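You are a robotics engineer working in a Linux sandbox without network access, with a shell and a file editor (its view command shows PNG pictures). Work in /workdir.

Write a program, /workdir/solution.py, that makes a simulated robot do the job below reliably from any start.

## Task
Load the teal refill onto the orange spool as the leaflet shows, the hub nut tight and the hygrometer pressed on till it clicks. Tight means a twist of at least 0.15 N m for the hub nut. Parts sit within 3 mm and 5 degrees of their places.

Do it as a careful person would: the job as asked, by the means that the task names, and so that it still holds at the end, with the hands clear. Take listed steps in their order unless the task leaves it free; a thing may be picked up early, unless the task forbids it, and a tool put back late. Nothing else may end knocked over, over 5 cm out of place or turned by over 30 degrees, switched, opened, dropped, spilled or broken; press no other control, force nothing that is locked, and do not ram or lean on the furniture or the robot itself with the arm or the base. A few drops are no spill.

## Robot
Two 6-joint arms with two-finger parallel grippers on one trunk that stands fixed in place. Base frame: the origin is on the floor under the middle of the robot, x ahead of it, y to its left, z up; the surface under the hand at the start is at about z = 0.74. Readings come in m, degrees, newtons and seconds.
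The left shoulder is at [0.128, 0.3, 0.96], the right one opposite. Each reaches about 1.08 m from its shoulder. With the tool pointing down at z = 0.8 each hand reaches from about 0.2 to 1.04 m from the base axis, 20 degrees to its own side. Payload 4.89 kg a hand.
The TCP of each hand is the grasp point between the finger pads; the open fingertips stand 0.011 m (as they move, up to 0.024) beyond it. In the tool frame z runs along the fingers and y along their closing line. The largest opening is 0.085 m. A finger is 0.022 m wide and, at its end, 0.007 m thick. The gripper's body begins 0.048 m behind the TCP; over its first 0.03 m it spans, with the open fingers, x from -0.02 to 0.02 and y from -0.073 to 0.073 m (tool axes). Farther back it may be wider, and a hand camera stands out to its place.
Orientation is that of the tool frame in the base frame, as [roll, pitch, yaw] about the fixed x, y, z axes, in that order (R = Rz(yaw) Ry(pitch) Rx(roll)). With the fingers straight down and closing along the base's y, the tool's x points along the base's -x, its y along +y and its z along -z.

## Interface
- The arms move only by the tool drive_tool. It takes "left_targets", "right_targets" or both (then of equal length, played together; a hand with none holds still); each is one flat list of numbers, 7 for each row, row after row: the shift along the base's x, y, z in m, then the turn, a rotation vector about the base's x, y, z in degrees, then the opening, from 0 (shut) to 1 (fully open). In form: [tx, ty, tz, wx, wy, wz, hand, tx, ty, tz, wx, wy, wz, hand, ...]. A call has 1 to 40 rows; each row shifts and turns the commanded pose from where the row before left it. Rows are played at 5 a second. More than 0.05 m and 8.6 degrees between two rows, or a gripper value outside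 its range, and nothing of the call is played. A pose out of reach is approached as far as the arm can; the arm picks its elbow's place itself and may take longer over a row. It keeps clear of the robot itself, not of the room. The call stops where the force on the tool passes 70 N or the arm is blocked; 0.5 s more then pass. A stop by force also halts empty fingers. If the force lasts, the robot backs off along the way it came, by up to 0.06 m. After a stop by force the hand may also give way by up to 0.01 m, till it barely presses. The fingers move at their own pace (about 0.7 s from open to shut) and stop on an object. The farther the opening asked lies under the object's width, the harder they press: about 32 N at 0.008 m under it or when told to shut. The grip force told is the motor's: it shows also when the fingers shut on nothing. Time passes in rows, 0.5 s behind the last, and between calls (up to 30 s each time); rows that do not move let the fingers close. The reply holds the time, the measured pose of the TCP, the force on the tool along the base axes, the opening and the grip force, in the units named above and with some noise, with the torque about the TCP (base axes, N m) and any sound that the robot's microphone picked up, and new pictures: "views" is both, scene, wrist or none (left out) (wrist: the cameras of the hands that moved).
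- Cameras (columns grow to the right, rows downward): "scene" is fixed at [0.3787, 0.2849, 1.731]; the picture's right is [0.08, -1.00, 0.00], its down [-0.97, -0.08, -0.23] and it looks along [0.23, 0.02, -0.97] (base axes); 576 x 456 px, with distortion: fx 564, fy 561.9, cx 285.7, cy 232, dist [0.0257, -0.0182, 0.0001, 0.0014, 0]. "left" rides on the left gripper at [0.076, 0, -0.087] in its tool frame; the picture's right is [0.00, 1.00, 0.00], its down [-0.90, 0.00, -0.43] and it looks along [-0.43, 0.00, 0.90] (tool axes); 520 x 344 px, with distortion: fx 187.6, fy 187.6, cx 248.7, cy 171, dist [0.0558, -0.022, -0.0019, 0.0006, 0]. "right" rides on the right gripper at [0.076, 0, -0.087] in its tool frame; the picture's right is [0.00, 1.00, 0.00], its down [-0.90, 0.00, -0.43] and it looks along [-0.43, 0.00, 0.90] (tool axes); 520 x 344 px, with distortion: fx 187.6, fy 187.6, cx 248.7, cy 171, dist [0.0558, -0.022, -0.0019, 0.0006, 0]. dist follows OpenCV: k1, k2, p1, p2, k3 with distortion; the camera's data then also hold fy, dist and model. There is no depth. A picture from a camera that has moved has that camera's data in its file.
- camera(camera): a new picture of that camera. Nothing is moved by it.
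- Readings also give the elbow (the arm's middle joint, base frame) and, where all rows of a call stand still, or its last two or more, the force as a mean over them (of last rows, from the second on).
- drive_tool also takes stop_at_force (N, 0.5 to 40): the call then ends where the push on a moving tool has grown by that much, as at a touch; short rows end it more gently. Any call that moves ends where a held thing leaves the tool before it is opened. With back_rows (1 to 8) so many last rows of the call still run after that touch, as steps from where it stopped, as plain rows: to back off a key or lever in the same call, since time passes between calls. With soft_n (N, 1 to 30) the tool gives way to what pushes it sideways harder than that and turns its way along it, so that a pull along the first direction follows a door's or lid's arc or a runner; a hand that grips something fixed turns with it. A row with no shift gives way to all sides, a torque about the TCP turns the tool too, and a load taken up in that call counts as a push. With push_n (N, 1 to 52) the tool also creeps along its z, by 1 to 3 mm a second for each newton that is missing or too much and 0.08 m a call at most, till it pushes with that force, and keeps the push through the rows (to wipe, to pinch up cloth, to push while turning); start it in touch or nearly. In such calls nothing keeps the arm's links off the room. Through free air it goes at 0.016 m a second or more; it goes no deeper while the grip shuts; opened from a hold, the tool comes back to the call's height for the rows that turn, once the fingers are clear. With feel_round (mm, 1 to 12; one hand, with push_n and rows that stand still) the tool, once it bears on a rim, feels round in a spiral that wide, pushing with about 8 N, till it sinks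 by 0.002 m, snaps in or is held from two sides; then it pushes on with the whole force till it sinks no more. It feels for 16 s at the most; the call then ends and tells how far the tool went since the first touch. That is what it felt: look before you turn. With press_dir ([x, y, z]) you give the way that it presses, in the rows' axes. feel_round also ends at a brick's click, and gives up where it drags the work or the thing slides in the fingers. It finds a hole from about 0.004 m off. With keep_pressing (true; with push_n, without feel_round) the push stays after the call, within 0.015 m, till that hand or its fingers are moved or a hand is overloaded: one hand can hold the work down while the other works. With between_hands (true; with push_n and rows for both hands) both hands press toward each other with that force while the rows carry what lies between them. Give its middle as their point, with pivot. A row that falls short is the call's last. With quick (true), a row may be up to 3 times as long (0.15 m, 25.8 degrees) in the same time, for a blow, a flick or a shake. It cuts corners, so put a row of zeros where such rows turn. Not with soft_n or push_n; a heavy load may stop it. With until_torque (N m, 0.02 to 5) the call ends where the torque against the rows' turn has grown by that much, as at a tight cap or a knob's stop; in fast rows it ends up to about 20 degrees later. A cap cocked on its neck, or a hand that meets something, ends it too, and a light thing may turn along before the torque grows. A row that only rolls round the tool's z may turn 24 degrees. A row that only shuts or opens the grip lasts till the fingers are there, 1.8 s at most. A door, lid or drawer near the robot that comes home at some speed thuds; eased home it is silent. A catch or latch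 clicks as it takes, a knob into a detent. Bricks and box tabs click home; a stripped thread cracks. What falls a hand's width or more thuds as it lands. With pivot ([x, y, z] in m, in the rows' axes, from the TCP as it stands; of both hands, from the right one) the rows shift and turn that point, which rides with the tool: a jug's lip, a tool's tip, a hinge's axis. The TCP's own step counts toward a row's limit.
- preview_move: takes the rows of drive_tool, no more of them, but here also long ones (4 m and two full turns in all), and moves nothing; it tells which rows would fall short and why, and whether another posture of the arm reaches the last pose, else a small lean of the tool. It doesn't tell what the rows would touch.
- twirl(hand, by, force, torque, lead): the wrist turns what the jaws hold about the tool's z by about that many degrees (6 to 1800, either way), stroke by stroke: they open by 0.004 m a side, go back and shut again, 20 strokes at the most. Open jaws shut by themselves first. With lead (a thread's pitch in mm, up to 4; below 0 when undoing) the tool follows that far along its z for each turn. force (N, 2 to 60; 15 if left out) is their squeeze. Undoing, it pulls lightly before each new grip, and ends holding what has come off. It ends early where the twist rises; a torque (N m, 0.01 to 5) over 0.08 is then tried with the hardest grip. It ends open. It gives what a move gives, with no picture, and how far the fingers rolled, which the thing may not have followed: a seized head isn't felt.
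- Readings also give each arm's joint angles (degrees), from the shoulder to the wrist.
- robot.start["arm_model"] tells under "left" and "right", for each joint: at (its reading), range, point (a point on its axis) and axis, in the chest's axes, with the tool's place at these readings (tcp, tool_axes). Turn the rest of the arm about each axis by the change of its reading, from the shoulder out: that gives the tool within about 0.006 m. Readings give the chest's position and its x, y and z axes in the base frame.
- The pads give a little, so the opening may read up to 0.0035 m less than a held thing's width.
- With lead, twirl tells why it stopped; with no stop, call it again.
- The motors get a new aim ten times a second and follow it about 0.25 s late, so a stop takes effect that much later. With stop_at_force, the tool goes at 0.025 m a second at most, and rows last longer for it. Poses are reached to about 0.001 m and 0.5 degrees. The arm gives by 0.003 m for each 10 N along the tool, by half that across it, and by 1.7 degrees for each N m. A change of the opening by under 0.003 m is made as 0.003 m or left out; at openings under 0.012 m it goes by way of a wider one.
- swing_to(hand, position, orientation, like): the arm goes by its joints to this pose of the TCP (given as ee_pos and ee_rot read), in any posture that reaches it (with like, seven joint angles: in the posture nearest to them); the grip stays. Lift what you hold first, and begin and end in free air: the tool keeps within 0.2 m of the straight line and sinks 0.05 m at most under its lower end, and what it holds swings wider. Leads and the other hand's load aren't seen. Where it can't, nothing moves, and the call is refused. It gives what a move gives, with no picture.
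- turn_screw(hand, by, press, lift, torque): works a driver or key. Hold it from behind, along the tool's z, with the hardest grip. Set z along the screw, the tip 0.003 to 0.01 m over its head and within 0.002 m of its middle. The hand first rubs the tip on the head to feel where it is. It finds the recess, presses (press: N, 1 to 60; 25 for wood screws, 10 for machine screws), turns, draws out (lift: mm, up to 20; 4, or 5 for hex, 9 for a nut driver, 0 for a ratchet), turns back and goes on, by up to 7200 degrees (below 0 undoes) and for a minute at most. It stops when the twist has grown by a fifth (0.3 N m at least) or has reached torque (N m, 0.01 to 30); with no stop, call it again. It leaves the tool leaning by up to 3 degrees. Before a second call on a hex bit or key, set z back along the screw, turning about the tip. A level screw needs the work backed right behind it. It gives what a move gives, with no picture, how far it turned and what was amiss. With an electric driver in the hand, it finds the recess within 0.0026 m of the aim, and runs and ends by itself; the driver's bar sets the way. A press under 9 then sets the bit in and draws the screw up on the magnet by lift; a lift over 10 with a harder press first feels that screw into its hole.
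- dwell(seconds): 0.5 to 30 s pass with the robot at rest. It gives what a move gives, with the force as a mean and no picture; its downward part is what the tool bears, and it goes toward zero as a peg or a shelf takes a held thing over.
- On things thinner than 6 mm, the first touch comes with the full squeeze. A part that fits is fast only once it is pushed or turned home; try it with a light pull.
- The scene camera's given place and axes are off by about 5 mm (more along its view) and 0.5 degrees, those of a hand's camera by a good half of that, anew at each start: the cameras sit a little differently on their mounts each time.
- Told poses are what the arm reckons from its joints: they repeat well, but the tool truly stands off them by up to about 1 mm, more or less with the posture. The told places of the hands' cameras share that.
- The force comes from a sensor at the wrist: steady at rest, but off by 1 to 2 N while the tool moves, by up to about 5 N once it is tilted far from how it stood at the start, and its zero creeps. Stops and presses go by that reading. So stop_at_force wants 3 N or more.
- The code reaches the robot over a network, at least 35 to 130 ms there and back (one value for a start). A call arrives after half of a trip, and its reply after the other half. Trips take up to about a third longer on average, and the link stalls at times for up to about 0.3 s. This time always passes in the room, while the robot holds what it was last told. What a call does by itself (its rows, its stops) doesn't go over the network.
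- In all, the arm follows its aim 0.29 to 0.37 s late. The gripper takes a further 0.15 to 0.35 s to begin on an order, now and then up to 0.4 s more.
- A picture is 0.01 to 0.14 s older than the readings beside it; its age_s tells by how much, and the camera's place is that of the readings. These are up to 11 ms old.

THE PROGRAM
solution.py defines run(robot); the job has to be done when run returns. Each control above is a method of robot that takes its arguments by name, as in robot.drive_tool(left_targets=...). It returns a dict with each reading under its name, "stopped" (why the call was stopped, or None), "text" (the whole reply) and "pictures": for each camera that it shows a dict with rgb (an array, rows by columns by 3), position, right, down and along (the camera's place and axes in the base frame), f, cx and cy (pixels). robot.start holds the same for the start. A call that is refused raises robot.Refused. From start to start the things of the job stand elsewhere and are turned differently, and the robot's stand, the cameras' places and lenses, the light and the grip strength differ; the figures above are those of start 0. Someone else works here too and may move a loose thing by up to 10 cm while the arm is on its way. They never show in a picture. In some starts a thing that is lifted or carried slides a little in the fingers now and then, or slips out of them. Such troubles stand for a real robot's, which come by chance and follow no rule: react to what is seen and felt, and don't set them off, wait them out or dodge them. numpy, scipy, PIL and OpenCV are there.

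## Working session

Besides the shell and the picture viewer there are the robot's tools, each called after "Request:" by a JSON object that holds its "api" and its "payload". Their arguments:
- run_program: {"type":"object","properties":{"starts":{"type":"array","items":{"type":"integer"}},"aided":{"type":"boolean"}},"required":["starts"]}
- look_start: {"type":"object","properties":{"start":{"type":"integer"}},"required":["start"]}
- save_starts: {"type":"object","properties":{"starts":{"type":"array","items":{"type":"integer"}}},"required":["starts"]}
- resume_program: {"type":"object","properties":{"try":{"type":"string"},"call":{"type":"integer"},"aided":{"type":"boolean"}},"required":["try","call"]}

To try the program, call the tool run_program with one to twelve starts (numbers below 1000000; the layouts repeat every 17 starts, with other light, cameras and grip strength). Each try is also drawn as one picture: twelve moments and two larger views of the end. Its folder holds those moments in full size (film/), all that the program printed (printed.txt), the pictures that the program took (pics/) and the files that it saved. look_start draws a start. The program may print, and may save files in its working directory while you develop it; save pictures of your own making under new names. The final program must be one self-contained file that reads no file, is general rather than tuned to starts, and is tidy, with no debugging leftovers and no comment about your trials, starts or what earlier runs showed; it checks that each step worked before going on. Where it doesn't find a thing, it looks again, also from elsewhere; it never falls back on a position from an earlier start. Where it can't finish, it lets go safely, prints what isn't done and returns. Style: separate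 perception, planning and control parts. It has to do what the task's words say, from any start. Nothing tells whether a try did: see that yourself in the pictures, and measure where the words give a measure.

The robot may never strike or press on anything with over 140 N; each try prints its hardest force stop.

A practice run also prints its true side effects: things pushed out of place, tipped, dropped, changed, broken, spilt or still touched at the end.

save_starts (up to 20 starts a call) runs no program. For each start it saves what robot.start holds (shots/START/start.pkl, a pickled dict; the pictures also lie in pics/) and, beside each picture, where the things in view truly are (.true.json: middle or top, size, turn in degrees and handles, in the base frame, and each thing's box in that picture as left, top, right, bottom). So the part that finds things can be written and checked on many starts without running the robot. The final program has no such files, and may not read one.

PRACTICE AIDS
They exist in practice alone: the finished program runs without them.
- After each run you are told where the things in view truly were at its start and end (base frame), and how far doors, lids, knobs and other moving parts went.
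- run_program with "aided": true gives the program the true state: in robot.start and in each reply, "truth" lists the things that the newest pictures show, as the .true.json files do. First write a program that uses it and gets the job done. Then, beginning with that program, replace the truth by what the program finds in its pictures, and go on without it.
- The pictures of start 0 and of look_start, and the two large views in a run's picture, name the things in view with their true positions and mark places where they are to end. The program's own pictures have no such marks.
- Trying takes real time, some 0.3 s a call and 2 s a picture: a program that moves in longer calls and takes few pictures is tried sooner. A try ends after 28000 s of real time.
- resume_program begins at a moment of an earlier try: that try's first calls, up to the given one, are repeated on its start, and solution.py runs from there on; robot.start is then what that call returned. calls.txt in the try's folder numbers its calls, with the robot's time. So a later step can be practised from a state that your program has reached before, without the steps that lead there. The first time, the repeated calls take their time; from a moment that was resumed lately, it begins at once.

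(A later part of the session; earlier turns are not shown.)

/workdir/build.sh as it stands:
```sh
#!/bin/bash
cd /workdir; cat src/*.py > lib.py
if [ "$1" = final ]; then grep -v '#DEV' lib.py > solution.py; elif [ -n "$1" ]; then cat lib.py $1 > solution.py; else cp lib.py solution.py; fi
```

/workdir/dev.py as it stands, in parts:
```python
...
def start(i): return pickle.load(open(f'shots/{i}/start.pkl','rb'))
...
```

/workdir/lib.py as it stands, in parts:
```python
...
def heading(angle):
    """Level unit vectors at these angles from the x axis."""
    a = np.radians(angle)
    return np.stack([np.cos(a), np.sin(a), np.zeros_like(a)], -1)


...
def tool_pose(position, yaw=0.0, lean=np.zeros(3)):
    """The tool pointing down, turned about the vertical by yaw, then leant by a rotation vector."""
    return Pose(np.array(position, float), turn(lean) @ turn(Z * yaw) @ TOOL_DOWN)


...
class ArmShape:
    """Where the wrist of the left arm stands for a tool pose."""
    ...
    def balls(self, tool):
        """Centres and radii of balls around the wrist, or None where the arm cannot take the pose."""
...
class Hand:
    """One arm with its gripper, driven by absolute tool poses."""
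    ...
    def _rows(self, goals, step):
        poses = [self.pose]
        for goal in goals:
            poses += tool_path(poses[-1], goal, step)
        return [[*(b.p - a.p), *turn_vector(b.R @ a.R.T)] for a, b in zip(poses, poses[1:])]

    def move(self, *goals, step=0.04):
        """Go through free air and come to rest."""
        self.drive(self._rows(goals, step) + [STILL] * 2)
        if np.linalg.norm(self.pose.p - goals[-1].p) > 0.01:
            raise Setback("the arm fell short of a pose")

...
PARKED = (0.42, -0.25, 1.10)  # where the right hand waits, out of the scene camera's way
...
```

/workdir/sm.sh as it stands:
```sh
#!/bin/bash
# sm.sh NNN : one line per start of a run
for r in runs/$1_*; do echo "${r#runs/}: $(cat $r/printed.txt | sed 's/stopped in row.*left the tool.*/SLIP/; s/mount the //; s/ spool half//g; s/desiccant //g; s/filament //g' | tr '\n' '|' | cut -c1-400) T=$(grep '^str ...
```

```bash
cd /workdir && mkdir -p bak25 && cp src/*.py bak25/ && cat inject.py; ./sm.sh 020; ./sm.sh 021; ./sm.sh 023; ./sm.sh 024
```

```text
def run(robot, _run=run):
    rng = np.random.default_rng(int(abs(robot.start["pictures"]["scene"]["position"][0]) * 1e6) + SEED)
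    left = {part: [int(rng.integers(*s)) for s in SPAN[part.name]] for part in PARTS[1:] if part.name in SPAN}
    drive, insert = Hand.drive, Job.insert
    armed = []

    def inserting(self, part):
        armed[:] = [part] if self.planner.release(self.load, self.scene.seats(part), 0.0) else []
        try:
            return insert(self, part)
        finally:
            armed.clear()

    def dropping(self, rows, **options):
        job = STATE['job']; rows = list(rows)
        part = job.load.part if job.load else None
        if part not in armed or not left.get(part) or 'push_n' in options or self.opening != 0.0:
            return drive(self, rows, **options)
        moving = [i for i, r in enumerate(rows) if np.any(r)]
        if left[part][0] >= len(moving):
            left[part][0] -= len(moving)
            return drive(self, rows, **options)
        k = moving[left[part].pop(0)]
        flat = [v for i, r in enumerate(rows[:k + 4] + [STILL] * 2) for v in (*map(float, r), 0.0 if i < k else (part.grip_width + 0.008) / MAX_OPENING)]
        self.reply = robot.drive_tool(left_targets=flat[:280], **options)
        self.opening = part.grip_width + 0.008; drive(self, [STILL] * 3)
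        self.opening = 0.0; drive(self, [STILL] * 2)
        r = robot.camera(camera='scene'); r2 = robot.camera(camera='left')
        t = [t for t in (r.get('truth') or []) + (r2.get('truth') or []) if t['name'] == part.name]
        print('DROP', part.name, t and (t[0]['centre'], t[0]['tilt']))
        tlog('DROP', part.name, t and (t[0]['centre'], t[0]['tilt']))
        raise Setback('inj')
    Hand.drive, Job.insert = dropping, inserting
    _run(robot)


SEED = 2
ATTEMPTS = 24
SPAN = {"hub nut": [(2, 12), (2, 20)], "desiccant pod": [(2, 16)], "hygrometer": [(2, 10), (2, 16)]}
020_start52: DROP refill [0.468 0.311 0.906] ([0.428, 0.414, 0.769], 0)|refill: injected|upper: the fingers did not get round the upper|DROP upper [0.506 0.35  0.892] ([0.524, 0.373, 0.759], 0)|upper: injected|DROP hub nut [0.488 0.229 0.878] ([0.519, 0.252, 0.815], 28)|hub nut: injected|DROP pod [0.488 0.236 0.861] ([0.487, 0.237, 0.795], 0)|pod: injected|DROP hygrometer [0.486 0.237 0.852] ([0.487, 0.237, 0. T=T0.38 n=7 snap 
020_start53: DROP refill [0.495 0.237 0.877] ([0.494, 0.279, 0.777], 4)|refill: injected|DROP upper [0.491 0.286 0.826] ([0.496, 0.286, 0.798], 0)|upper: injected|DROP hub nut [0.495 0.288 0.853] ([0.511, 0.302, 0.824], 0)|hub nut: injected|DROP pod [0.512 0.302 0.878] ([0.513, 0.302, 0.795], 0)|pod: injected|DROP hygrometer [0.526 0.337 0.902] ([0.571, 0.295, 0.805], 0)|hygrometer: injected|hygrometer: the hy T=T0.40 n=7 snap 
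020_start54: DROP refill [0.425 0.167 0.833] ([0.427, 0.209, 0.777], 4)|refill: injected|upper: the upper has moved|DROP upper [0.424 0.218 0.861] ([0.425, 0.218, 0.798], 0)|upper: injected|DROP hub nut [0.426 0.219 0.851] ([0.41, 0.204, 0.825], 6)|hub nut: injected|DROP pod [0.429 0.216 0.892] ([0.429, 0.217, 0.795], 0)|pod: injected|DROP hygrometer [0.428 0.217 0.85 ] ([0.429, 0.217, 0.84], 0)|hygrometer: in T=T0.31 n=5 snap 
020_start56: DROP refill [0.529 0.242 0.859] ([0.529, 0.281, 0.777], 4)|refill: injected|DROP upper [0.538 0.435 0.89 ] ([0.577, 0.469, 0.768], 11)|upper: injected|DROP hub nut [0.493 0.256 0.88 ] ([0.546, 0.283, 0.817], 34)|hub nut: injected|hub nut: the hub nut cannot be mounted as it is held|DROP pod [0.531 0.291 0.876] ([0.53, 0.292, 0.795], 0)|pod: injected|DROP hygrometer [0.53  0.29  0.857] ([0.53, 0.29 T=T0.40 n=5 snap 
020_start57: DROP refill [0.5   0.387 0.833] ([0.503, 0.346, 0.777], 4)|refill: injected|refill: the spool had moved|refill: the spool had moved|refill: the spool had moved|refill: the spool had moved|refill: the spool had moved|refill: the spool had moved|refill: the spool had moved|refill: the spool had moved|refill: the spool had moved|could not refill|Not done: refill, upper, hub nut, pod, hygrometer| T= n=0 
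020_start60: DROP refill [0.521 0.388 0.906] ([0.477, 0.496, 0.769], 0)|refill: injected|DROP upper [0.626 0.537 0.889] ([0.639, 0.549, 0.759], 0)|upper: injected|DROP hub nut [0.628 0.418 0.875] ([0.657, 0.443, 0.755], 0)|hub nut: injected|DROP pod [0.53  0.332 0.85 ] ([0.529, 0.332, 0.795], 0)|pod: injected|DROP hygrometer [0.534 0.381 0.9  ] ([0.553, 0.379, 0.805], 0)|hygrometer: injected|The spool is loade T=T0.40 n=5 snap 
020_start62: DROP refill [0.495 0.341 0.906] ([0.492, 0.449, 0.769], 0)|refill: injected|DROP upper [0.561 0.423 0.891] ([0.594, 0.455, 0.759], 0)|upper: injected|DROP hub nut [0.518 0.269 0.88 ] ([0.544, 0.29, 0.803], 0)|hub nut: injected|DROP pod [0.497 0.26  0.883] ([0.498, 0.261, 0.795], 0)|pod: injected|DROP hygrometer [0.497 0.26  0.861] ([0.497, 0.26, 0.84], 0)|hygrometer: injected|The spool is loaded.| T=T0.31 n=5 snap 
020_start64: DROP refill [0.54  0.203 0.84 ] ([0.538, 0.257, 0.773], 0)|refill: injected|DROP upper [0.523 0.292 0.891] ([0.513, 0.364, 0.78], 22)|upper: injected|DROP hub nut [0.506 0.22  0.879] ([0.498, 0.211, 0.803], 0)|hub nut: injected|hub nut: SLIP|DROP pod [0.55  0.245 0.846] ([0.551, 0.246, 0.795], 0)|pod: injected|DROP hygrometer [0.548 0.246 0.872] ([0.551, 0.247, 0.84], 0)|hygrometer: injected|hygro T=T0.34 n=6 
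021_start53: DROP refill [0.493 0.345 0.906] ([0.496, 0.379, 0.774], 5)|refill: injected|DROP upper [0.49  0.286 0.862] ([0.477, 0.396, 0.78], 22)|upper: injected|DROP hub nut [0.544 0.289 0.877] ([0.647, 0.321, 0.755], 180)|hub nut: injected|could not hub nut|Not done: hub nut, pod, hygrometer| T=T0.12 n=182 
021_start57: DROP refill [0.488 0.494 0.906] ([0.462, 0.467, 0.769], 0)|refill: injected|DROP upper [0.501 0.334 0.846] ([0.506, 0.335, 0.798], 0)|upper: injected|DROP hub nut [0.526 0.359 0.877] ([0.585, 0.424, 0.755], 180)|hub nut: injected|could not hub nut|Not done: hub nut, pod, hygrometer| T=T0.11 n=182 
021_start63: DROP refill [0.673 0.28  0.906] ([0.672, 0.355, 0.771], 2)|refill: injected|DROP upper [0.676 0.226 0.887] ([0.712, 0.338, 0.778], 20)|upper: injected|DROP hub nut [0.631 0.195 0.881] ([0.654, 0.207, 0.817], 33)|hub nut: injected|hub nut: the fingers did not get round the hub nut|DROP pod [0.777 0.234 0.943] ([0.857, 0.124, 0.755], 90)|pod: injected|pod: SLIP|pod: SLIP|DROP hygrometer [0.77  0.275 T=T0.32 n=5 
021_start64: refill: SLIP|DROP refill [0.538 0.288 0.956] ([0.54, 0.321, 0.775], 5)|refill: injected|DROP upper [0.657 0.446 0.888] ([0.694, 0.477, 0.759], 0)|upper: injected|DROP hub nut [0.588 0.255 0.877] ([0.619, 0.275, 0.775], 54)|hub nut: injected|DROP pod [0.684 0.185 0.941] ([0.707, 0.171, 0.791], 0)|pod: injected|DROP hygrometer [0.544 0.284 0.9  ] ([0.652, 0.297, 0.757], 180)|hygrometer: injected|hyg T=T0.40 n=6 
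021_start66: DROP refill [0.529 0.404 0.902] ([0.522, 0.447, 0.769], 0)|refill: injected|DROP upper [0.645 0.44  0.891] ([0.702, 0.469, 0.759], 0)|upper: injected|DROP hub nut [0.496 0.233 0.879] ([0.514, 0.24, 0.816], 30)|hub nut: injected|DROP pod [0.532 0.318 0.946] ([0.588, 0.356, 0.788], 131)|pod: injected|pod: the pod cannot be mounted as it is held|pod: the pod cannot be mounted as it is held|pod: the p T=T0.40 n=5 
021_start68: refill: the refill has moved|DROP refill [0.512 0.384 0.903] ([0.394, 0.397, 0.76], 0)|refill: injected|upper: SLIP|DROP upper [0.723 0.478 0.89 ] ([0.726, 0.482, 0.759], 0)|upper: injected|DROP hub nut [0.58  0.219 0.879] ([0.61, 0.245, 0.816], 31)|hub nut: injected|DROP pod [0.707 0.272 0.883] ([0.728, 0.226, 0.764], 90)|pod: injected|pod: SLIP|pod: SLIP|DROP hygrometer [0.587 0.225 0.871] ([0.5 T=T0.35 n=5 thud thud 
023_start53: DROP hub nut ([0.675, 0.35, 0.755], 0)|hub nut: inj|DROP hub nut ([0.532, 0.285, 0.816], 29)|hub nut: inj|DROP pod ([0.55, 0.261, 0.839], 0)|pod: inj|DROP hygrometer ([0.692, 0.145, 0.752], 14)|hygrometer: inj|DROP hygrometer ([0.549, 0.293, 0.805], 0)|hygrometer: inj|The spool is loaded.| T=T0.34 n=5 snap 
023_start57: DROP hub nut ([0.611, 0.449, 0.755], 180)|hub nut: inj|DROP hub nut ([0.523, 0.356, 0.817], 147)|hub nut: inj|hub nut: the hub nut does not take the thread this way up|DROP pod ([0.628, 0.35, 0.791], 0)|pod: inj|DROP hygrometer ([0.629, 0.487, 0.757], 0)|hygrometer: inj|DROP hygrometer ([0.561, 0.431, 0.757], 0)|hygrometer: inj|The spool is loaded.| T=T0.40 n=19 snap 
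023_start60: DROP hub nut ([0.603, 0.394, 0.755], 0)|hub nut: inj|DROP hub nut ([0.526, 0.316, 0.818], 36)|hub nut: inj|DROP pod ([0.668, 0.243, 0.764], 90)|pod: inj|hygrometer: the fingers did not get round the hygrometer|DROP hygrometer ([0.656, 0.439, 0.757], 0)|hygrometer: inj|DROP hygrometer ([0.576, 0.439, 0.757], 180)|hygrometer: inj|hygrometer: the hygrometer cannot be mounted as it is held|hygrometer: T=T0.30 n=5 
023_start61: upper: SLIP|DROP hub nut ([0.747, 0.242, 0.755], 0)|hub nut: inj|DROP hub nut ([0.724, 0.245, 0.755], 0)|hub nut: inj|DROP pod ([0.704, 0.241, 0.764], 90)|pod: inj|DROP hygrometer ([0.641, 0.33, 0.759], 6)|hygrometer: inj|DROP hygrometer ([0.558, 0.449, 0.757], 0)|hygrometer: inj|The spool is loaded.| T=T0.37 n=5 thud snap 
023_start63: DROP hub nut ([0.792, 0.318, 0.755], 0)|hub nut: inj|DROP hub nut ([0.778, 0.307, 0.755], 0)|hub nut: inj|DROP pod ([0.667, 0.274, 0.839], 0)|pod: inj|DROP hygrometer ([0.815, 0.273, 0.757], 0)|hygrometer: inj|DROP hygrometer ([0.662, 0.274, 0.805], 0)|hygrometer: inj|The spool is loaded.| T=T0.40 n=5 snap 
023_start64: DROP hub nut ([0.719, 0.341, 0.755], 0)|hub nut: inj|DROP hub nut ([0.719, 0.34, 0.755], 0)|hub nut: inj|hub nut: SLIP|DROP pod ([0.372, 0.348, 0.755], 90)|pod: inj|pod: SLIP|DROP hygrometer ([0.664, 0.272, 0.757], 0)|hygrometer: inj|DROP hygrometer ([0.662, 0.272, 0.757], 0)|hygrometer: inj|The spool is loaded.| T=T0.34 n=6 thud snap 
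023_start66: DROP hub nut ([0.66, 0.314, 0.755], 0)|hub nut: inj|DROP hub nut ([0.569, 0.268, 0.816], 29)|hub nut: inj|DROP pod ([0.69, 0.204, 0.791], 0)|pod: inj|DROP hygrometer ([0.777, 0.217, 0.757], 180)|hygrometer: inj|DROP hygrometer ([0.513, 0.354, 0.757], 0)|hygrometer: inj|The spool is loaded.| T=T0.35 n=5 snap 
023_start68: upper: SLIP|upper: SLIP|DROP hub nut ([0.688, 0.316, 0.755], 180)|hub nut: inj|DROP hub nut ([0.693, 0.321, 0.755], 0)|hub nut: inj|hub nut: the hub nut has moved|pod: SLIP|pod: SLIP|DROP pod ([0.699, 0.331, 0.764], 90)|pod: inj|DROP hygrometer ([0.67, 0.302, 0.757], 0)|hygrometer: inj|DROP hygrometer ([0.643, 0.37, 0.757], 180)|hygrometer: inj|hygrometer: the hygrometer did not find its seat|hygr T=T0.40 n=6 thud thud thud 
024_start55: hub nut: slid|hub nut: the fingers did not get round the hub nut|DROP hub nut ([0.614, 0.353, 0.755], 180)|hub nut: inj|hub nut: the hub nut does not take the thread this way up|pod: SLIP|DROP hygrometer ([0.602, 0.371, 0.757], 180)|hygrometer: inj|The spool is loaded.| T=T0.40 n=19 thud thud thud snap 
024_start57: hub nut: slid|DROP hub nut ([0.53, 0.499, 0.777], 90)|hub nut: inj|DROP pod ([0.539, 0.497, 0.764], 90)|pod: inj|DROP hygrometer ([0.576, 0.405, 0.757], 0)|hygrometer: inj|DROP hygrometer ([0.53, 0.473, 0.757], 180)|hygrometer: inj|The spool is loaded.| T=T0.32 n=7 thud thud snap 
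024_start60: upper: the upper has moved|DROP hub nut ([0.562, 0.463, 0.755], 180)|hub nut: inj|hub nut: the hub nut does not take the thread this way up|DROP pod ([0.546, 0.488, 0.764], 90)|pod: inj|hygrometer: slid|DROP hygrometer ([0.552, 0.479, 0.757], 180)|hygrometer: inj|hygrometer: the hygrometer did not find its seat|The spool is loaded.| T=T0.40 n=19 thud thud snap 
024_start64: hub nut: slid|DROP hub nut ([0.624, 0.36, 0.755], 180)|hub nut: inj|hub nut: the hub nut does not take the thread this way up|DROP pod ([0.606, 0.397, 0.764], 90)|pod: inj|DROP hygrometer ([0.588, 0.38, 0.757], 180)|hygrometer: inj|hygrometer: SLIP|could not hygrometer|Not done: hygrometer| T=T0.40 n=18 thud thud thud 
024_start66: DROP hub nut ([0.63, 0.37, 0.755], 180)|hub nut: inj|hub nut: the hub nut does not take the thread this way up|DROP pod ([0.619, 0.412, 0.764], 90)|pod: inj|hygrometer: slid|hygrometer: SLIP|hygrometer: the hygrometer did not find its seat|The spool is loaded.| T=T0.40 n=18 thud snap 
024_start68: refill: SLIP|DROP hub nut ([0.584, 0.431, 0.755], 0)|hub nut: inj|pod: the pod cannot be mounted as it is held|pod: the pod cannot be mounted as it is held|pod: the pod cannot be mounted as it is held|pod: SLIP|pod: the pod cannot be mounted as it is held|pod: the pod cannot be mounted as it is held|pod: SLIP|pod: the pod did not find its seat|pod: the pod cannot be mounted as it is held|pod: the  T=T0.40 n=6 
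```

```bash
cd /workdir && ./build.sh inject2.py
```

```text
(no output)
```

Request:
{"api": "run_program", "payload": {"starts": [64,68,59,62,53,54], "aided": true}}

```text
start 64: the program ran to its end; ended at 729 s after 279 calls; force stops 0; side effects: none; picture: runs/026_start64/film.png
truly, at the start (base frame, m): lower spool half middle [0.538, 0.256, 0.784], turned 4.0 degrees; filament refill middle [0.517, 0.437, 0.769], turned -69.0 degrees; upper spool half middle [0.696, 0.477, 0.759], turned -88.0 degrees; desiccant pod middle [0.706, 0.171, 0.791], turned 40.0 degrees; hub nut middle [0.721, 0.343, 0.755], turned -18.0 degrees; hygrometer middle [0.72, 0.261, 0.757], turned -88.0 degrees; axis driver middle [0.57, 0.024, 0.766], turned 90.0 degrees; extruder driver middle [0.57, 0.08, 0.766], turned -90.0 degrees; extruder driver middle [0.628, 0.024, 0.766], turned -90.0 degrees; axis driver middle [0.628, 0.08, 0.766], turned 90.0 degrees; axis driver middle [0.686, 0.024, 0.766], turned -90.0 degrees; axis driver middle [0.686, 0.08, 0.766], turned -90.0 degrees; control board middle [0.576, -0.152, 0.776], turned -90.0 degrees; electronics board middle [0.618, -0.152, 0.749], turned -90.0 degrees; fan bridge middle [0.7, -0.152, 0.755], turned -90.0 degrees; control board leaflet middle [0.852, -0.152, 0.873], turned -90.0 degrees
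truly, at the end (base frame, m): lower spool half middle [0.555, 0.249, 0.784], turned 1.0 degrees; filament refill middle [0.555, 0.249, 0.773], turned -73.0 degrees; upper spool half middle [0.556, 0.249, 0.798], turned -143.0 degrees; desiccant pod middle [0.556, 0.25, 0.795], turned 51.0 degrees; hub nut middle [0.555, 0.249, 0.815], turned -130.0 degrees; hygrometer middle [0.556, 0.25, 0.839], turned -76.0 degrees; spool board middle [0.625, 0.363, 0.744], turned -88.0 degrees; extruder driver middle [0.57, 0.08, 0.766], turned -90.0 degrees; axis driver middle [0.628, 0.08, 0.766], turned 90.0 degrees; computer module middle [0.56, -0.324, 0.765], turned -90.0 degrees; axis driver middle [0.686, 0.08, 0.766], turned -90.0 degrees; axis driver middle [0.57, 0.024, 0.766], turned 90.0 degrees; extruder driver middle [0.628, 0.024, 0.766], turned -90.0 degrees; control board middle [0.576, -0.152, 0.776], turned -90.0 degrees; radio module middle [0.56, -0.398, 0.763], turned -90.0 degrees; blade fuse middle [0.62, -0.302, 0.761], turned -90.0 degrees
mount the hub nut: slid
mount the hub nut: the hub nut has moved
mount the hub nut: stopped in row 9 (left hand): the held thing left the tool; the commanded pose is now the measured one
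DROP desiccant pod ([0.584, 0.419, 0.764], 90)
mount the desiccant pod: inj
DROP hygrometer ([0.599, 0.362, 0.757], 180)
mount the hygrometer: inj
mount the hygrometer: the hygrometer cannot be mounted as it is held
The spool is loaded.

start 68: the program ran to its end; ended at 760 s after 298 calls; force stops 0; side effects: none; picture: runs/026_start68/film.png
truly, at the start (base frame, m): lower spool half middle [0.586, 0.221, 0.784], turned 91.0 degrees; filament refill middle [0.479, 0.409, 0.767], turned -12.0 degrees; upper spool half middle [0.727, 0.482, 0.759], turned -90.0 degrees; desiccant pod middle [0.779, 0.101, 0.755], turned -179.0 degrees; hub nut middle [0.725, 0.348, 0.755], turned -90.0 degrees; hygrometer middle [0.787, 0.346, 0.757], turned -178.0 degrees; axis driver middle [0.57, 0.024, 0.766], turned 90.0 degrees; extruder driver middle [0.628, 0.024, 0.766], turned -90.0 degrees; extruder driver middle [0.57, 0.08, 0.766], turned -90.0 degrees; axis driver middle [0.628, 0.08, 0.766], turned 90.0 degrees; axis driver middle [0.686, 0.024, 0.766], turned -90.0 degrees; axis driver middle [0.686, 0.08, 0.766], turned -90.0 degrees; control board middle [0.576, -0.152, 0.776], turned -90.0 degrees; electronics board middle [0.618, -0.152, 0.749], turned -90.0 degrees; fan bridge middle [0.7, -0.152, 0.755], turned -90.0 degrees; control board leaflet middle [0.852, -0.152, 0.873], turned -90.0 degrees
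truly, at the end (base frame, m): lower spool half middle [0.584, 0.248, 0.784], turned 89.0 degrees; filament refill middle [0.584, 0.247, 0.773], turned -19.0 degrees; upper spool half middle [0.584, 0.248, 0.798], turned -163.0 degrees; desiccant pod middle [0.584, 0.249, 0.795], turned -101.0 degrees; hub nut middle [0.584, 0.248, 0.815], turned 100.0 degrees; hygrometer middle [0.584, 0.249, 0.839], turned -163.0 degrees; spool board middle [0.653, 0.37, 0.744], turned -90.0 degrees; extruder driver middle [0.57, 0.08, 0.766], turned -90.0 degrees; axis driver middle [0.628, 0.08, 0.766], turned 90.0 degrees; computer module middle [0.56, -0.324, 0.765], turned -90.0 degrees; axis driver middle [0.686, 0.08, 0.766], turned -90.0 degrees; axis driver middle [0.57, 0.024, 0.766], turned 90.0 degrees; control board middle [0.576, -0.152, 0.776], turned -90.0 degrees; extruder driver middle [0.628, 0.024, 0.766], turned -90.0 degrees; radio module middle [0.56, -0.398, 0.763], turned -90.0 degrees; blade fuse middle [0.62, -0.302, 0.761], turned -90.0 degrees
mount the filament refill: stopped in row 8 (left hand): the held thing left the tool; the commanded pose is now the measured one
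DROP hub nut ([0.586, 0.429, 0.755], 0)
mount the hub nut: inj
mount the hygrometer: slid
DROP hygrometer ([0.67, 0.329, 0.757], 0)
mount the hygrometer: inj
DROP hygrometer ([0.636, 0.374, 0.757], 180)
mount the hygrometer: inj
The spool is loaded.

start 59: the program ran to its end; ended at 1008 s after 385 calls; force stops 0; side effects: none; picture: runs/026_start59/film.png
truly, at the start (base frame, m): lower spool half middle [0.585, 0.244, 0.784], turned -92.0 degrees; filament refill middle [0.514, 0.419, 0.769], turned 46.0 degrees; upper spool half middle [0.732, 0.477, 0.759], turned -92.0 degrees; desiccant pod middle [0.791, 0.098, 0.757], turned 0.0 degrees; hub nut middle [0.752, 0.347, 0.755], turned -155.0 degrees; hygrometer middle [0.706, 0.244, 0.757], turned -163.0 degrees; extruder driver middle [0.57, 0.08, 0.766], turned -90.0 degrees; axis driver middle [0.57, 0.024, 0.766], turned 90.0 degrees; axis driver middle [0.628, 0.08, 0.766], turned 90.0 degrees; extruder driver middle [0.628, 0.024, 0.766], turned -90.0 degrees; axis driver middle [0.686, 0.08, 0.766], turned -90.0 degrees; axis driver middle [0.686, 0.024, 0.766], turned -90.0 degrees; control board middle [0.576, -0.152, 0.776], turned -90.0 degrees; spool board middle [0.655, 0.367, 0.744], turned -92.0 degrees; electronics board middle [0.618, -0.152, 0.749], turned -90.0 degrees; fan bridge middle [0.7, -0.152, 0.755], turned -90.0 degrees
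truly, at the end (base frame, m): lower spool half middle [0.573, 0.273, 0.784], turned -98.0 degrees; filament refill middle [0.573, 0.273, 0.773], turned 46.0 degrees; upper spool half middle [0.572, 0.273, 0.798], turned -27.0 degrees; desiccant pod middle [0.573, 0.273, 0.795], turned 47.0 degrees; hub nut middle [0.573, 0.273, 0.815], turned 155.0 degrees; hygrometer middle [0.573, 0.273, 0.839], turned 43.0 degrees; spool board middle [0.655, 0.367, 0.744], turned -92.0 degrees; extruder driver middle [0.57, 0.08, 0.766], turned -90.0 degrees; axis driver middle [0.628, 0.081, 0.766], turned 90.0 degrees; computer module middle [0.56, -0.324, 0.765], turned -90.0 degrees; axis driver middle [0.686, 0.08, 0.766], turned -90.0 degrees; axis driver middle [0.57, 0.024, 0.766], turned 90.0 degrees; extruder driver middle [0.628, 0.024, 0.766], turned -90.0 degrees; control board middle [0.576, -0.152, 0.776], turned -90.0 degrees; radio module middle [0.56, -0.398, 0.763], turned -90.0 degrees; blade fuse middle [0.62, -0.302, 0.761], turned -90.0 degrees
DROP hub nut ([0.634, 0.367, 0.755], 180)
mount the hub nut: inj
mount the hub nut: the hub nut does not take the thread this way up
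mount the hygrometer: slid
DROP hygrometer ([0.663, 0.356, 0.757], 180)
mount the hygrometer: inj
The spool is loaded.

start 62: the program ran to its end; ended at 1042 s after 398 calls; force stops 0; side effects: none; picture: runs/026_start62/film.png
truly, at the start (base frame, m): lower spool half middle [0.495, 0.263, 0.784], turned -2.0 degrees; filament refill middle [0.494, 0.48, 0.769], turned 7.0 degrees; upper spool half middle [0.677, 0.532, 0.759], turned -90.0 degrees; desiccant pod middle [0.73, 0.299, 0.791], turned -120.0 degrees; hub nut middle [0.675, 0.398, 0.755], turned -90.0 degrees; hygrometer middle [0.673, 0.332, 0.757], turned 83.0 degrees; axis driver middle [0.52, 0.074, 0.766], turned 90.0 degrees; extruder driver middle [0.52, 0.13, 0.766], turned -90.0 degrees; extruder driver middle [0.578, 0.074, 0.766], turned -90.0 degrees; axis driver middle [0.578, 0.13, 0.766], turned 90.0 degrees; control board middle [0.526, -0.102, 0.776], turned -90.0 degrees; axis driver middle [0.636, 0.074, 0.766], turned -90.0 degrees; axis driver middle [0.636, 0.13, 0.766], turned -90.0 degrees; electronics board middle [0.568, -0.102, 0.749], turned -90.0 degrees; spool board middle [0.603, 0.42, 0.744], turned -90.0 degrees
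truly, at the end (base frame, m): lower spool half middle [0.529, 0.289, 0.784], turned -5.0 degrees; filament refill middle [0.528, 0.289, 0.773], turned 13.0 degrees; upper spool half middle [0.529, 0.289, 0.798], turned 174.0 degrees; desiccant pod middle [0.528, 0.289, 0.795], turned -149.0 degrees; hub nut middle [0.529, 0.289, 0.815], turned 60.0 degrees; hygrometer middle [0.513, 0.429, 0.769], turned 90.0 degrees; spool board middle [0.603, 0.42, 0.744], turned -90.0 degrees; computer module middle [0.51, -0.274, 0.765], turned -90.0 degrees; extruder driver middle [0.52, 0.13, 0.766], turned -90.0 degrees; axis driver middle [0.578, 0.13, 0.766], turned 90.0 degrees; radio module middle [0.51, -0.348, 0.763], turned -90.0 degrees; blade fuse middle [0.57, -0.252, 0.761], turned -90.0 degrees; axis driver middle [0.636, 0.13, 0.766], turned -90.0 degrees; blade fuse middle [0.57, -0.307, 0.761], turned -90.0 degrees; axis driver middle [0.52, 0.074, 0.766], turned 90.0 degrees; extruder driver middle [0.578, 0.074, 0.766], turned -90.0 degrees
DROP hub nut ([0.555, 0.448, 0.777], 90)
mount the hub nut: inj
DROP desiccant pod ([0.557, 0.451, 0.764], 90)
mount the desiccant pod: inj
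mount the hygrometer: slid
DROP hygrometer ([0.57, 0.438, 0.757], 180)
mount the hygrometer: inj
mount the hygrometer: the arm fell short of a pose
mount the hygrometer: the arm fell short of a pose
mount the hygrometer: the arm fell short of a pose
mount the hygrometer: the arm fell short of a pose
mount the hygrometer: the arm fell short of a pose
mount the hygrometer: the arm fell short of a pose
mount the hygrometer: the arm fell short of a pose
mount the hygrometer: the arm fell short of a pose
mount the hygrometer: the arm fell short of a pose
mount the hygrometer: the arm fell short of a pose
mount the hygrometer: the arm fell short of a pose
mount the hygrometer: the arm fell short of a pose
mount the hygrometer: the arm fell short of a pose
mount the hygrometer: the arm fell short of a pose
mount the hygrometer: the arm fell short of a pose
mount the hygrometer: the arm fell short of a pose
mount the hygrometer: the arm fell short of a pose
could not mount the hygrometer
Not done: hygrometer

start 53: the program ran to its end; ended at 766 s after 296 calls; force stops 0; side effects: none; picture: runs/026_start53/film.png
truly, at the start (base frame, m): lower spool half middle [0.459, 0.259, 0.784], turned -106.0 degrees; filament refill middle [0.473, 0.454, 0.769], turned 114.0 degrees; upper spool half middle [0.677, 0.482, 0.759], turned -90.0 degrees; desiccant pod middle [0.575, 0.222, 0.791], turned 3.0 degrees; hub nut middle [0.675, 0.348, 0.755], turned -90.0 degrees; hygrometer middle [0.688, 0.161, 0.756], turned 97.0 degrees; extruder driver middle [0.578, 0.024, 0.766], turned -90.0 degrees; axis driver middle [0.52, 0.024, 0.766], turned 90.0 degrees; axis driver middle [0.578, 0.08, 0.766], turned 90.0 degrees; extruder driver middle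 [0.52, 0.08, 0.766], turned -90.0 degrees; axis driver middle [0.636, 0.024, 0.766], turned -90.0 degrees; axis driver middle [0.636, 0.08, 0.766], turned -90.0 degrees; control board middle [0.526, -0.152, 0.776], turned -90.0 degrees; electronics board middle [0.568, -0.152, 0.749], turned -90.0 degrees; fan bridge middle [0.65, -0.152, 0.755], turned -90.0 degrees; control board leaflet middle [0.802, -0.152, 0.873], turned -90.0 degrees
truly, at the end (base frame, m): lower spool half middle [0.531, 0.288, 0.784], turned -108.0 degrees; filament refill middle [0.531, 0.287, 0.773], turned 108.0 degrees; upper spool half middle [0.531, 0.287, 0.798], turned -36.0 degrees; desiccant pod middle [0.531, 0.287, 0.795], turned 12.0 degrees; hub nut middle [0.531, 0.288, 0.815], turned -1.0 degrees; hygrometer middle [0.531, 0.287, 0.839], turned -15.0 degrees; spool board middle [0.603, 0.37, 0.744], turned -90.0 degrees; extruder driver middle [0.52, 0.08, 0.766], turned -90.0 degrees; computer module middle [0.51, -0.324, 0.765], turned -90.0 degrees; axis driver middle [0.578, 0.08, 0.766], turned 90.0 degrees; axis driver middle [0.636, 0.08, 0.766], turned -90.0 degrees; blade fuse middle [0.57, -0.302, 0.761], turned -90.0 degrees; control board middle [0.526, -0.152, 0.776], turned -90.0 degrees; radio module middle [0.51, -0.398, 0.763], turned -90.0 degrees; axis driver middle [0.52, 0.024, 0.766], turned 90.0 degrees; blade fuse middle [0.57, -0.357, 0.761], turned -90.0 degrees
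mount the hub nut: the hub nut has moved
DROP hub nut ([0.579, 0.414, 0.777], 90)
mount the hub nut: inj
DROP desiccant pod ([0.581, 0.404, 0.764], 90)
mount the desiccant pod: inj
mount the hygrometer: slid
DROP hygrometer ([0.555, 0.446, 0.757], 0)
mount the hygrometer: inj
DROP hygrometer ([0.557, 0.442, 0.757], 0)
mount the hygrometer: inj
The spool is loaded.

start 54: the program ran to its end; ended at 1073 s after 420 calls; force stops 0; side effects: none; picture: runs/026_start54/film.png
truly, at the start (base frame, m): lower spool half middle [0.425, 0.219, 0.784], turned -2.0 degrees; filament refill middle [0.432, 0.417, 0.769], turned -109.0 degrees; upper spool half middle [0.631, 0.49, 0.759], turned 55.0 degrees; desiccant pod middle [0.656, 0.174, 0.791], turned 2.0 degrees; hub nut middle [0.626, 0.335, 0.755], turned -95.0 degrees; hygrometer middle [0.602, 0.263, 0.757], turned 107.0 degrees; extruder driver middle [0.578, 0.024, 0.766], turned -90.0 degrees; axis driver middle [0.52, 0.024, 0.766], turned 90.0 degrees; axis driver middle [0.578, 0.08, 0.766], turned 90.0 degrees; extruder driver middle [0.52, 0.08, 0.766], turned -90.0 degrees; axis driver middle [0.636, 0.024, 0.766], turned -90.0 degrees; axis driver middle [0.636, 0.08, 0.766], turned -90.0 degrees; spool board middle [0.557, 0.363, 0.744], turned -95.0 degrees; control board middle [0.526, -0.152, 0.776], turned -90.0 degrees; electronics board middle [0.568, -0.152, 0.749], turned -90.0 degrees; fan bridge middle [0.65, -0.152, 0.755], turned -90.0 degrees
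truly, at the end (base frame, m): lower spool half middle [0.461, 0.234, 0.784], turned -6.0 degrees; filament refill middle [0.461, 0.234, 0.773], turned -115.0 degrees; upper spool half middle [0.461, 0.234, 0.798], turned -6.0 degrees; desiccant pod middle [0.461, 0.234, 0.795], turned 5.0 degrees; hub nut middle [0.461, 0.234, 0.815], turned 104.0 degrees; hygrometer middle [0.506, 0.382, 0.769], turned -90.0 degrees; spool board middle [0.557, 0.363, 0.744], turned -95.0 degrees; computer module middle [0.51, -0.324, 0.765], turned -90.0 degrees; extruder driver middle [0.52, 0.08, 0.766], turned -90.0 degrees; axis driver middle [0.578, 0.08, 0.766], turned 90.0 degrees; blade fuse middle [0.57, -0.302, 0.761], turned -90.0 degrees; control board middle [0.526, -0.152, 0.776], turned -90.0 degrees; radio module middle [0.51, -0.398, 0.763], turned -90.0 degrees; blade fuse middle [0.57, -0.357, 0.761], turned -90.0 degrees; axis driver middle [0.52, 0.024, 0.766], turned 90.0 degrees; axis driver middle [0.636, 0.08, 0.766], turned -90.0 degrees
mount the hub nut: slid
DROP hub nut ([0.494, 0.421, 0.755], 0)
mount the hub nut: inj
DROP desiccant pod ([0.515, 0.395, 0.764], 90)
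mount the desiccant pod: inj
DROP hygrometer ([0.54, 0.365, 0.757], 180)
mount the hygrometer: inj
mount the hygrometer: the arm fell short of a pose
mount the hygrometer: the arm fell short of a pose
mount the hygrometer: the arm fell short of a pose
mount the hygrometer: the arm fell short of a pose
mount the hygrometer: the arm fell short of a pose
mount the hygrometer: the arm fell short of a pose
mount the hygrometer: the arm fell short of a pose
mount the hygrometer: the arm fell short of a pose
mount the hygrometer: the arm fell short of a pose
mount the hygrometer: the arm fell short of a pose
mount the hygrometer: the arm fell short of a pose
mount the hygrometer: the arm fell short of a pose
mount the hygrometer: the arm fell short of a pose
mount the hygrometer: the arm fell short of a pose
mount the hygrometer: the arm fell short of a pose
mount the hygrometer: the arm fell short of a pose
mount the hygrometer: the arm fell short of a pose
could not mount the hygrometer
Not done: hygrometer
```

```bash
cd /workdir; for s in 62 54; do echo == $s; grep -n 'DROP hygrometer' runs/026_start$s/trace.txt; sed -n '/DROP hygrometer/,$p' runs/026_start$s/trace.txt | grep -v '^\[' | cut -c1-330 | sed -n '8,42p'; done
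```

```text
== 62
216:DROP hygrometer ([0.57, 0.438, 0.757], 180)
grasp 
grasp [0.5594 0.4385 0.7755] y-4 l45 o0.063 c0.54
    564.2 l [0.5271, 0.4407, 0.8072] y-4 l44.8 F [1.0, -1.3, 0.8] T 0.18 w 0.0629 0.1 
    567.4 l [0.5594, 0.4382, 0.7761] y-4 l44.8 F [0.6, -0.8, 0.9] T 0.17 w 0.0629 0.1 {'stop_at_force': 4.0}
    569.9 l [0.5592, 0.4382, 0.7763] y-4 l45.0 F [1.0, -0.6, 1.1] T 0.13 w 0.0389 24.8 
    572.0 l [0.5592, 0.4383, 0.7961] y-4 l45.0 F [0.9, -0.8, 0.4] T 0.13 w 0.0389 24.9 
release [0.5325 0.433  0.7786] y0 l45 o0.059 c0.01
    579.8 l [0.5333, 0.4333, 0.8035] y0 l44.9 F [0.4, 1.2, 0.2] T 0.18 w 0.0389 24.9 
release [0.5327 0.4321 0.7784] y0 l45 o0.059 c0.00
    581.4 l [0.5324, 0.4323, 0.7931] y0 l45.0 F [0.5, 0.8, 0.2] T 0.12 w 0.0389 24.5 
    583.9 l [0.5326, 0.4323, 0.779] y0 l45.3 F [0.3, 0.2, 1.7] T 0.05 w 0.0389 25.1 {'stop_at_force': 4.0} TOUCH
    585.5 l [0.5326, 0.4323, 0.779] y0 l45.3 F [0.1, 0.7, 0.7] T 0.1 w 0.0588 0.1 
    587.8 l [0.5329, 0.4323, 0.8093] y0 l45.3 F [0.2, 0.6, -0.3] T 0.08 w 0.0588 0.1 {'stop_at_force': 10.0}
    591.4 l [0.54, 0.4459, 0.8889] y25 l0.1 F [0.4, -0.8, 1.1] T 0.02 w 0.0847 0.1 
    594.4 l [0.5396, 0.42, 0.888] y-25 l0.1 F [0.0, -0.2, 0.1] T 0.03 w 0.0847 0.0 
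    598.2 l [0.5156, 0.3998, 0.8881] y-85 l0.3 F [0.9, 0.0, 0.7] T 0.07 w 0.0847 0.3 
    604.3 l [0.5157, 0.4593, 0.8879] y85 l0.3 F [0.6, -0.9, 0.5] T 0.04 w 0.0847 0.0 
grasp [0.4942 0.4279 0.7783] y-2 l45 o0.063 c0.54
    611.1 l [0.4712, 0.4304, 0.8789] y12 l38.0 F [1.2, -0.5, 1.0] T 0.12 w 0.0629 0.0  left hand out of reach, approached as far as the arm can: row 16 (row 16: the arm would meet the robot's body; short by 0.002 m and 4.0 degrees)
    613.0 l [0.4709, 0.4304, 0.9002] y12 l38.0 F [1.6, -0.4, 0.5] T 0.1 w 0.0633 0.1 {'stop_at_force': 15.0}
    616.4 l [0.5405, 0.4402, 0.8885] y25 l0.2 F [0.6, -0.2, 0.4] T 0.05 w 0.0851 0.0 
    619.5 l [0.5398, 0.4162, 0.8885] y-25 l0.2 F [0.8, 0.0, 0.2] T 0.05 w 0.0851 0.0 
    623.2 l [0.516, 0.3997, 0.8884] y-85 l0.2 F [0.5, 0.0, 0.0] T 0.04 w 0.0851 0.1 
    629.3 l [0.5153, 0.4588, 0.8886] y85 l0.3 F [0.4, -0.5, 0.4] T 0.07 w 0.0851 0.2 
grasp [0.4942 0.4288 0.7783] y-1 l45 o0.063 c0.54
    635.5 l [0.471, 0.4328, 0.8796] y12 l38.1 F [1.2, -0.4, 0.8] T 0.11 w 0.0633 0.0  left hand out of reach, approached as far as the arm can: row 16 (row 16: the arm would meet the robot's body; short by 0.002 m and 4.0 degrees)
    637.4 l [0.471, 0.4327, 0.9003] y12 l38.1 F [1.2, -0.7, 1.2] T 0.12 w 0.0633 0.1 {'stop_at_force': 15.0}
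    640.8 l [0.541, 0.4408, 0.8887] y25 l0.0 F [0.4, -0.3, 0.1] T 0.04 w 0.0851 0.0 
    643.9 l [0.5403, 0.4165, 0.8875] y-25 l0.0 F [0.7, 0.4, 0.9] T 0.04 w 0.0851 0.0 
    647.7 l [0.5147, 0.399, 0.8882] y-85 l0.2 F [0.5, -0.4, 0.3] T 0.04 w 0.0851 0.1 
    653.8 l [0.5147, 0.4586, 0.8884] y85 l0.3 F [0.1, -0.7, 0.6] T 0.03 w 0.0851 0.0 
grasp [0.4941 0.4288 0.7783] y0 l45 o0.063 c0.54
    659.8 l [0.4704, 0.434, 0.8798] y14 l37.7 F [1.2, -0.4, 0.7] T 0.11 w 0.0633 0.0  left hand out of reach, approached as far as the arm can: row 16 (row 16: the arm would meet the robot's body; short by 0.002 m and 4.0 degrees)
    661.8 l [0.4706, 0.4342, 0.9] y14 l37.7 F [1.0, -1.2, 1.1] T 0.17 w 0.0633 0.0 {'stop_at_force': 15.0}
    665.1 l [0.5397, 0.4412, 0.8884] y25 l0.2 F [0.4, -0.1, 0.7] T 0.02 w 0.0851 0.1 
== 54
210:DROP hygrometer ([0.54, 0.365, 0.757], 180)
    541.6 l [0.5414, 0.3344, 0.8768] y-85 l0.1 F [0.4, -0.2, 0.4] T 0.01 w 0.0851 0.1 
    547.7 l [0.5415, 0.3964, 0.8763] y85 l0.1 F [0.1, -0.8, 0.7] T 0.01 w 0.0851 0.0 
grasp 
grasp [0.5499 0.3663 0.7755] y4 l45 o0.063 c0.54
    554.5 l [0.5819, 0.3695, 0.8079] y4 l44.9 F [-0.2, 0.0, -0.5] T -0.03 w 0.0631 0.1 
    557.8 l [0.5492, 0.3659, 0.7755] y4 l44.9 F [0.5, 0.0, -0.8] T -0.05 w 0.0631 0.1 {'stop_at_force': 4.0}
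    560.2 l [0.5494, 0.366, 0.7758] y4 l44.9 F [0.2, 0.0, -0.7] T -0.04 w 0.0388 33.1 
    562.3 l [0.5492, 0.3657, 0.7955] y4 l44.9 F [-0.2, -0.4, -1.2] T -0.09 w 0.0388 34.0 
release [0.486  0.374  0.7778] y0 l45 o0.059 c0.01
    569.6 l [0.4855, 0.3739, 0.8027] y-0 l44.8 F [1.5, -1.7, 2.1] T 0.2 w 0.0388 33.3 
release [0.4858 0.3739 0.7776] y0 l45 o0.059 c0.00
    570.7 l [0.4862, 0.3741, 0.7965] y-0 l45.2 F [1.7, -0.8, 2.2] T 0.11 w 0.0388 33.6  left hand out of reach, approached as far as the arm can: row 1 (row 1: the arm would meet the robot's body; short by 0.004 m and 0.0 degrees)
    574.7 l [0.4857, 0.374, 0.7956] y-0 l45.1 F [0.9, -1.1, 2.2] T 0.13 w 0.0388 33.3 {'stop_at_force': 4.0}
    576.4 l [0.4857, 0.3739, 0.7956] y-0 l45.1 F [1.1, -0.9, 2.6] T 0.1 w 0.0589 0.0 
    578.8 l [0.4861, 0.3737, 0.8263] y-0 l45.1 F [1.5, -1.2, 1.8] T 0.15 w 0.0589 0.1 {'stop_at_force': 10.0}
    582.4 l [0.5312, 0.3608, 0.8887] y-25 l0.0 F [-0.5, -0.7, 0.2] T 0.0 w 0.0851 0.1 
    585.4 l [0.532, 0.3869, 0.8887] y25 l0.1 F [-0.1, -0.6, 0.2] T 0.0 w 0.0851 0.2 
    607.8 l [0.5626, 0.388, 0.8763] y25 l0.1 F [0.1, -0.6, 0.1] T 0.01 w 0.0851 0.0 
    610.9 l [0.5632, 0.3632, 0.8771] y-25 l0.2 F [-0.2, -0.2, 0.3] T -0.01 w 0.0851 0.2 
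    614.8 l [0.5374, 0.3457, 0.8772] y-85 l0.3 F [0.3, -0.4, 0.3] T 0.01 w 0.0851 0.1 
    620.8 l [0.5325, 0.3984, 0.8774] y85 l0.3 F [-0.1, -0.6, 0.4] T 0.01 w 0.0851 0.1 
grasp 
grasp [0.5255 0.3761 0.7755] y-5 l45 o0.063 c0.55
    628.8 l [0.4938, 0.3797, 0.807] y-5 l45.0 F [1.3, -1.4, 2.2] T 0.15 w 0.0631 0.0 
    632.0 l [0.5252, 0.3757, 0.7762] y-5 l44.9 F [1.1, -1.5, 2.1] T 0.16 w 0.0631 0.1 {'stop_at_force': 4.0}
    634.4 l [0.5252, 0.3757, 0.7761] y-5 l44.9 F [0.9, -1.4, 2.2] T 0.14 w 0.0388 33.6 
    636.6 l [0.5255, 0.3758, 0.7955] y-5 l45.0 F [1.4, -1.7, 1.7] T 0.18 w 0.0388 33.6 
release [0.5243 0.374  0.7787] y-0 l45 o0.059 c0.01
    645.6 l [0.5236, 0.3731, 0.8046] y-0 l44.9 F [-0.7, -0.6, -0.7] T -0.11 w 0.0388 33.2 
release [0.5245 0.3739 0.7785] y-0 l45 o0.059 c0.00
    647.1 l [0.5244, 0.3747, 0.7933] y-0 l45.4 F [-0.7, -0.4, -1.0] T -0.08 w 0.0388 33.2 
    649.8 l [0.5248, 0.3738, 0.7789] y-0 l45.4 F [-0.3, -0.4, 0.4] T -0.08 w 0.0388 33.0 {'stop_at_force': 4.0} TOUCH
    651.5 l [0.5248, 0.3738, 0.7789] y-0 l45.4 F [-0.5, -0.4, -0.3] T -0.09 w 0.0589 0.1 
    653.9 l [0.5246, 0.3736, 0.809] y-0 l45.4 F [-0.3, -0.8, -1.5] T -0.15 w 0.0589 0.2 {'stop_at_force': 10.0}
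    657.5 l [0.5323, 0.3612, 0.8886] y-25 l0.1 F [0.5, -0.5, 0.2] T -0.02 w 0.0851 0.0 
```

```bash
cd /workdir && cat > x_prev.py <<'EOF'


def run(robot):
    import pickle
    hand = Hand(robot, 'left'); arm = ArmShape(robot.start)
    print(vars(arm))
    Hand(robot, "right").move(tool_pose(PARKED))
    hand.move(tool_pose([0.55, 0.3, 0.95]))
    rng = np.random.default_rng(0); out = []
    while len(out) < 700:
        p = np.array([rng.uniform(0.30, 0.62), rng.uniform(0.1, 0.65), rng.uniform(0.77, 0.95)])
        lean = rng.choice([0, rng.uniform(0, 57), rng.uniform(30, 57)]) * heading(rng.uniform(0, 360))
        yaw = rng.uniform(-140, 140)
        tool = tool_pose(p, yaw, lean)
        wrist = tool.p - arm.tool_length * tool.axis
        span = np.hypot(*(wrist - arm.shoulder)[:2])
        if span > 0.34 or arm.balls(tool) is None: continue
        rows = hand._rows([tool], 0.04)
        r = robot.preview_move(left_targets=[v for row in rows for v in (*map(float, row), 1.0)])
        out.append((p, yaw, lean, r['text']))
    print(out[0][3]); print(out[1][3]); print(out[2][3])
    pickle.dump((out, robot.start['arm_model'], robot.start['chest position']), open('prev.pkl', 'wb'))
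EOF
./build.sh x_prev.py
```

```text
(no output)
```

Request:
{"api": "run_program", "payload": {"starts": [62], "aided": true}}

```text
start 62: the program ran to its end; ended at 63 s after 702 calls; force stops 0; side effects: none; picture: runs/027_start62/film.png
truly, at the start (base frame, m): lower spool half middle [0.495, 0.263, 0.784], turned -2.0 degrees; filament refill middle [0.494, 0.48, 0.769], turned 7.0 degrees; upper spool half middle [0.677, 0.532, 0.759], turned -90.0 degrees; desiccant pod middle [0.73, 0.299, 0.791], turned -120.0 degrees; hub nut middle [0.675, 0.398, 0.755], turned -90.0 degrees; hygrometer middle [0.673, 0.332, 0.757], turned 83.0 degrees; axis driver middle [0.52, 0.074, 0.766], turned 90.0 degrees; extruder driver middle [0.52, 0.13, 0.766], turned -90.0 degrees; extruder driver middle [0.578, 0.074, 0.766], turned -90.0 degrees; axis driver middle [0.578, 0.13, 0.766], turned 90.0 degrees; control board middle [0.526, -0.102, 0.776], turned -90.0 degrees; axis driver middle [0.636, 0.074, 0.766], turned -90.0 degrees; axis driver middle [0.636, 0.13, 0.766], turned -90.0 degrees; electronics board middle [0.568, -0.102, 0.749], turned -90.0 degrees; spool board middle [0.603, 0.42, 0.744], turned -90.0 degrees
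truly, at the end (base frame, m): lower spool half middle [0.495, 0.263, 0.784], turned -2.0 degrees; filament refill middle [0.494, 0.48, 0.769], turned 7.0 degrees; upper spool half middle [0.677, 0.532, 0.759], turned -90.0 degrees; desiccant pod middle [0.73, 0.299, 0.791], turned -120.0 degrees; hub nut middle [0.675, 0.398, 0.755], turned -90.0 degrees; hygrometer middle [0.673, 0.332, 0.757], turned 83.0 degrees; spool board middle [0.603, 0.42, 0.744], turned -90.0 degrees; axis driver middle [0.578, 0.13, 0.766], turned 90.0 degrees; extruder driver middle [0.52, 0.13, 0.766], turned -90.0 degrees; axis driver middle [0.636, 0.13, 0.766], turned -90.0 degrees; extruder driver middle [0.578, 0.074, 0.766], turned -90.0 degrees; axis driver middle [0.52, 0.074, 0.766], turned 90.0 degrees; axis driver middle [0.636, 0.074, 0.766], turned -90.0 degrees; computer module middle [0.51, -0.274, 0.765], turned -90.0 degrees; spool leaflet middle [0.873, 0.405, 0.873], turned -90.0 degrees; radio module middle [0.51, -0.348, 0.763], turned -90.0 degrees
{'shoulder': array([0.06  , 0.42  , 0.9601]), 'tool_length': np.float64(0.2419487), 'tool_offset': np.float64(0.13398397999999997), 'elbow_offset': np.float64(0.12697398000000001), 'wrist_length': np.float64(0.10031169610243836), 'reach': np.float64(0.8169781249765997)}
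every row is in reach
every row is in reach
every row is in reach
```

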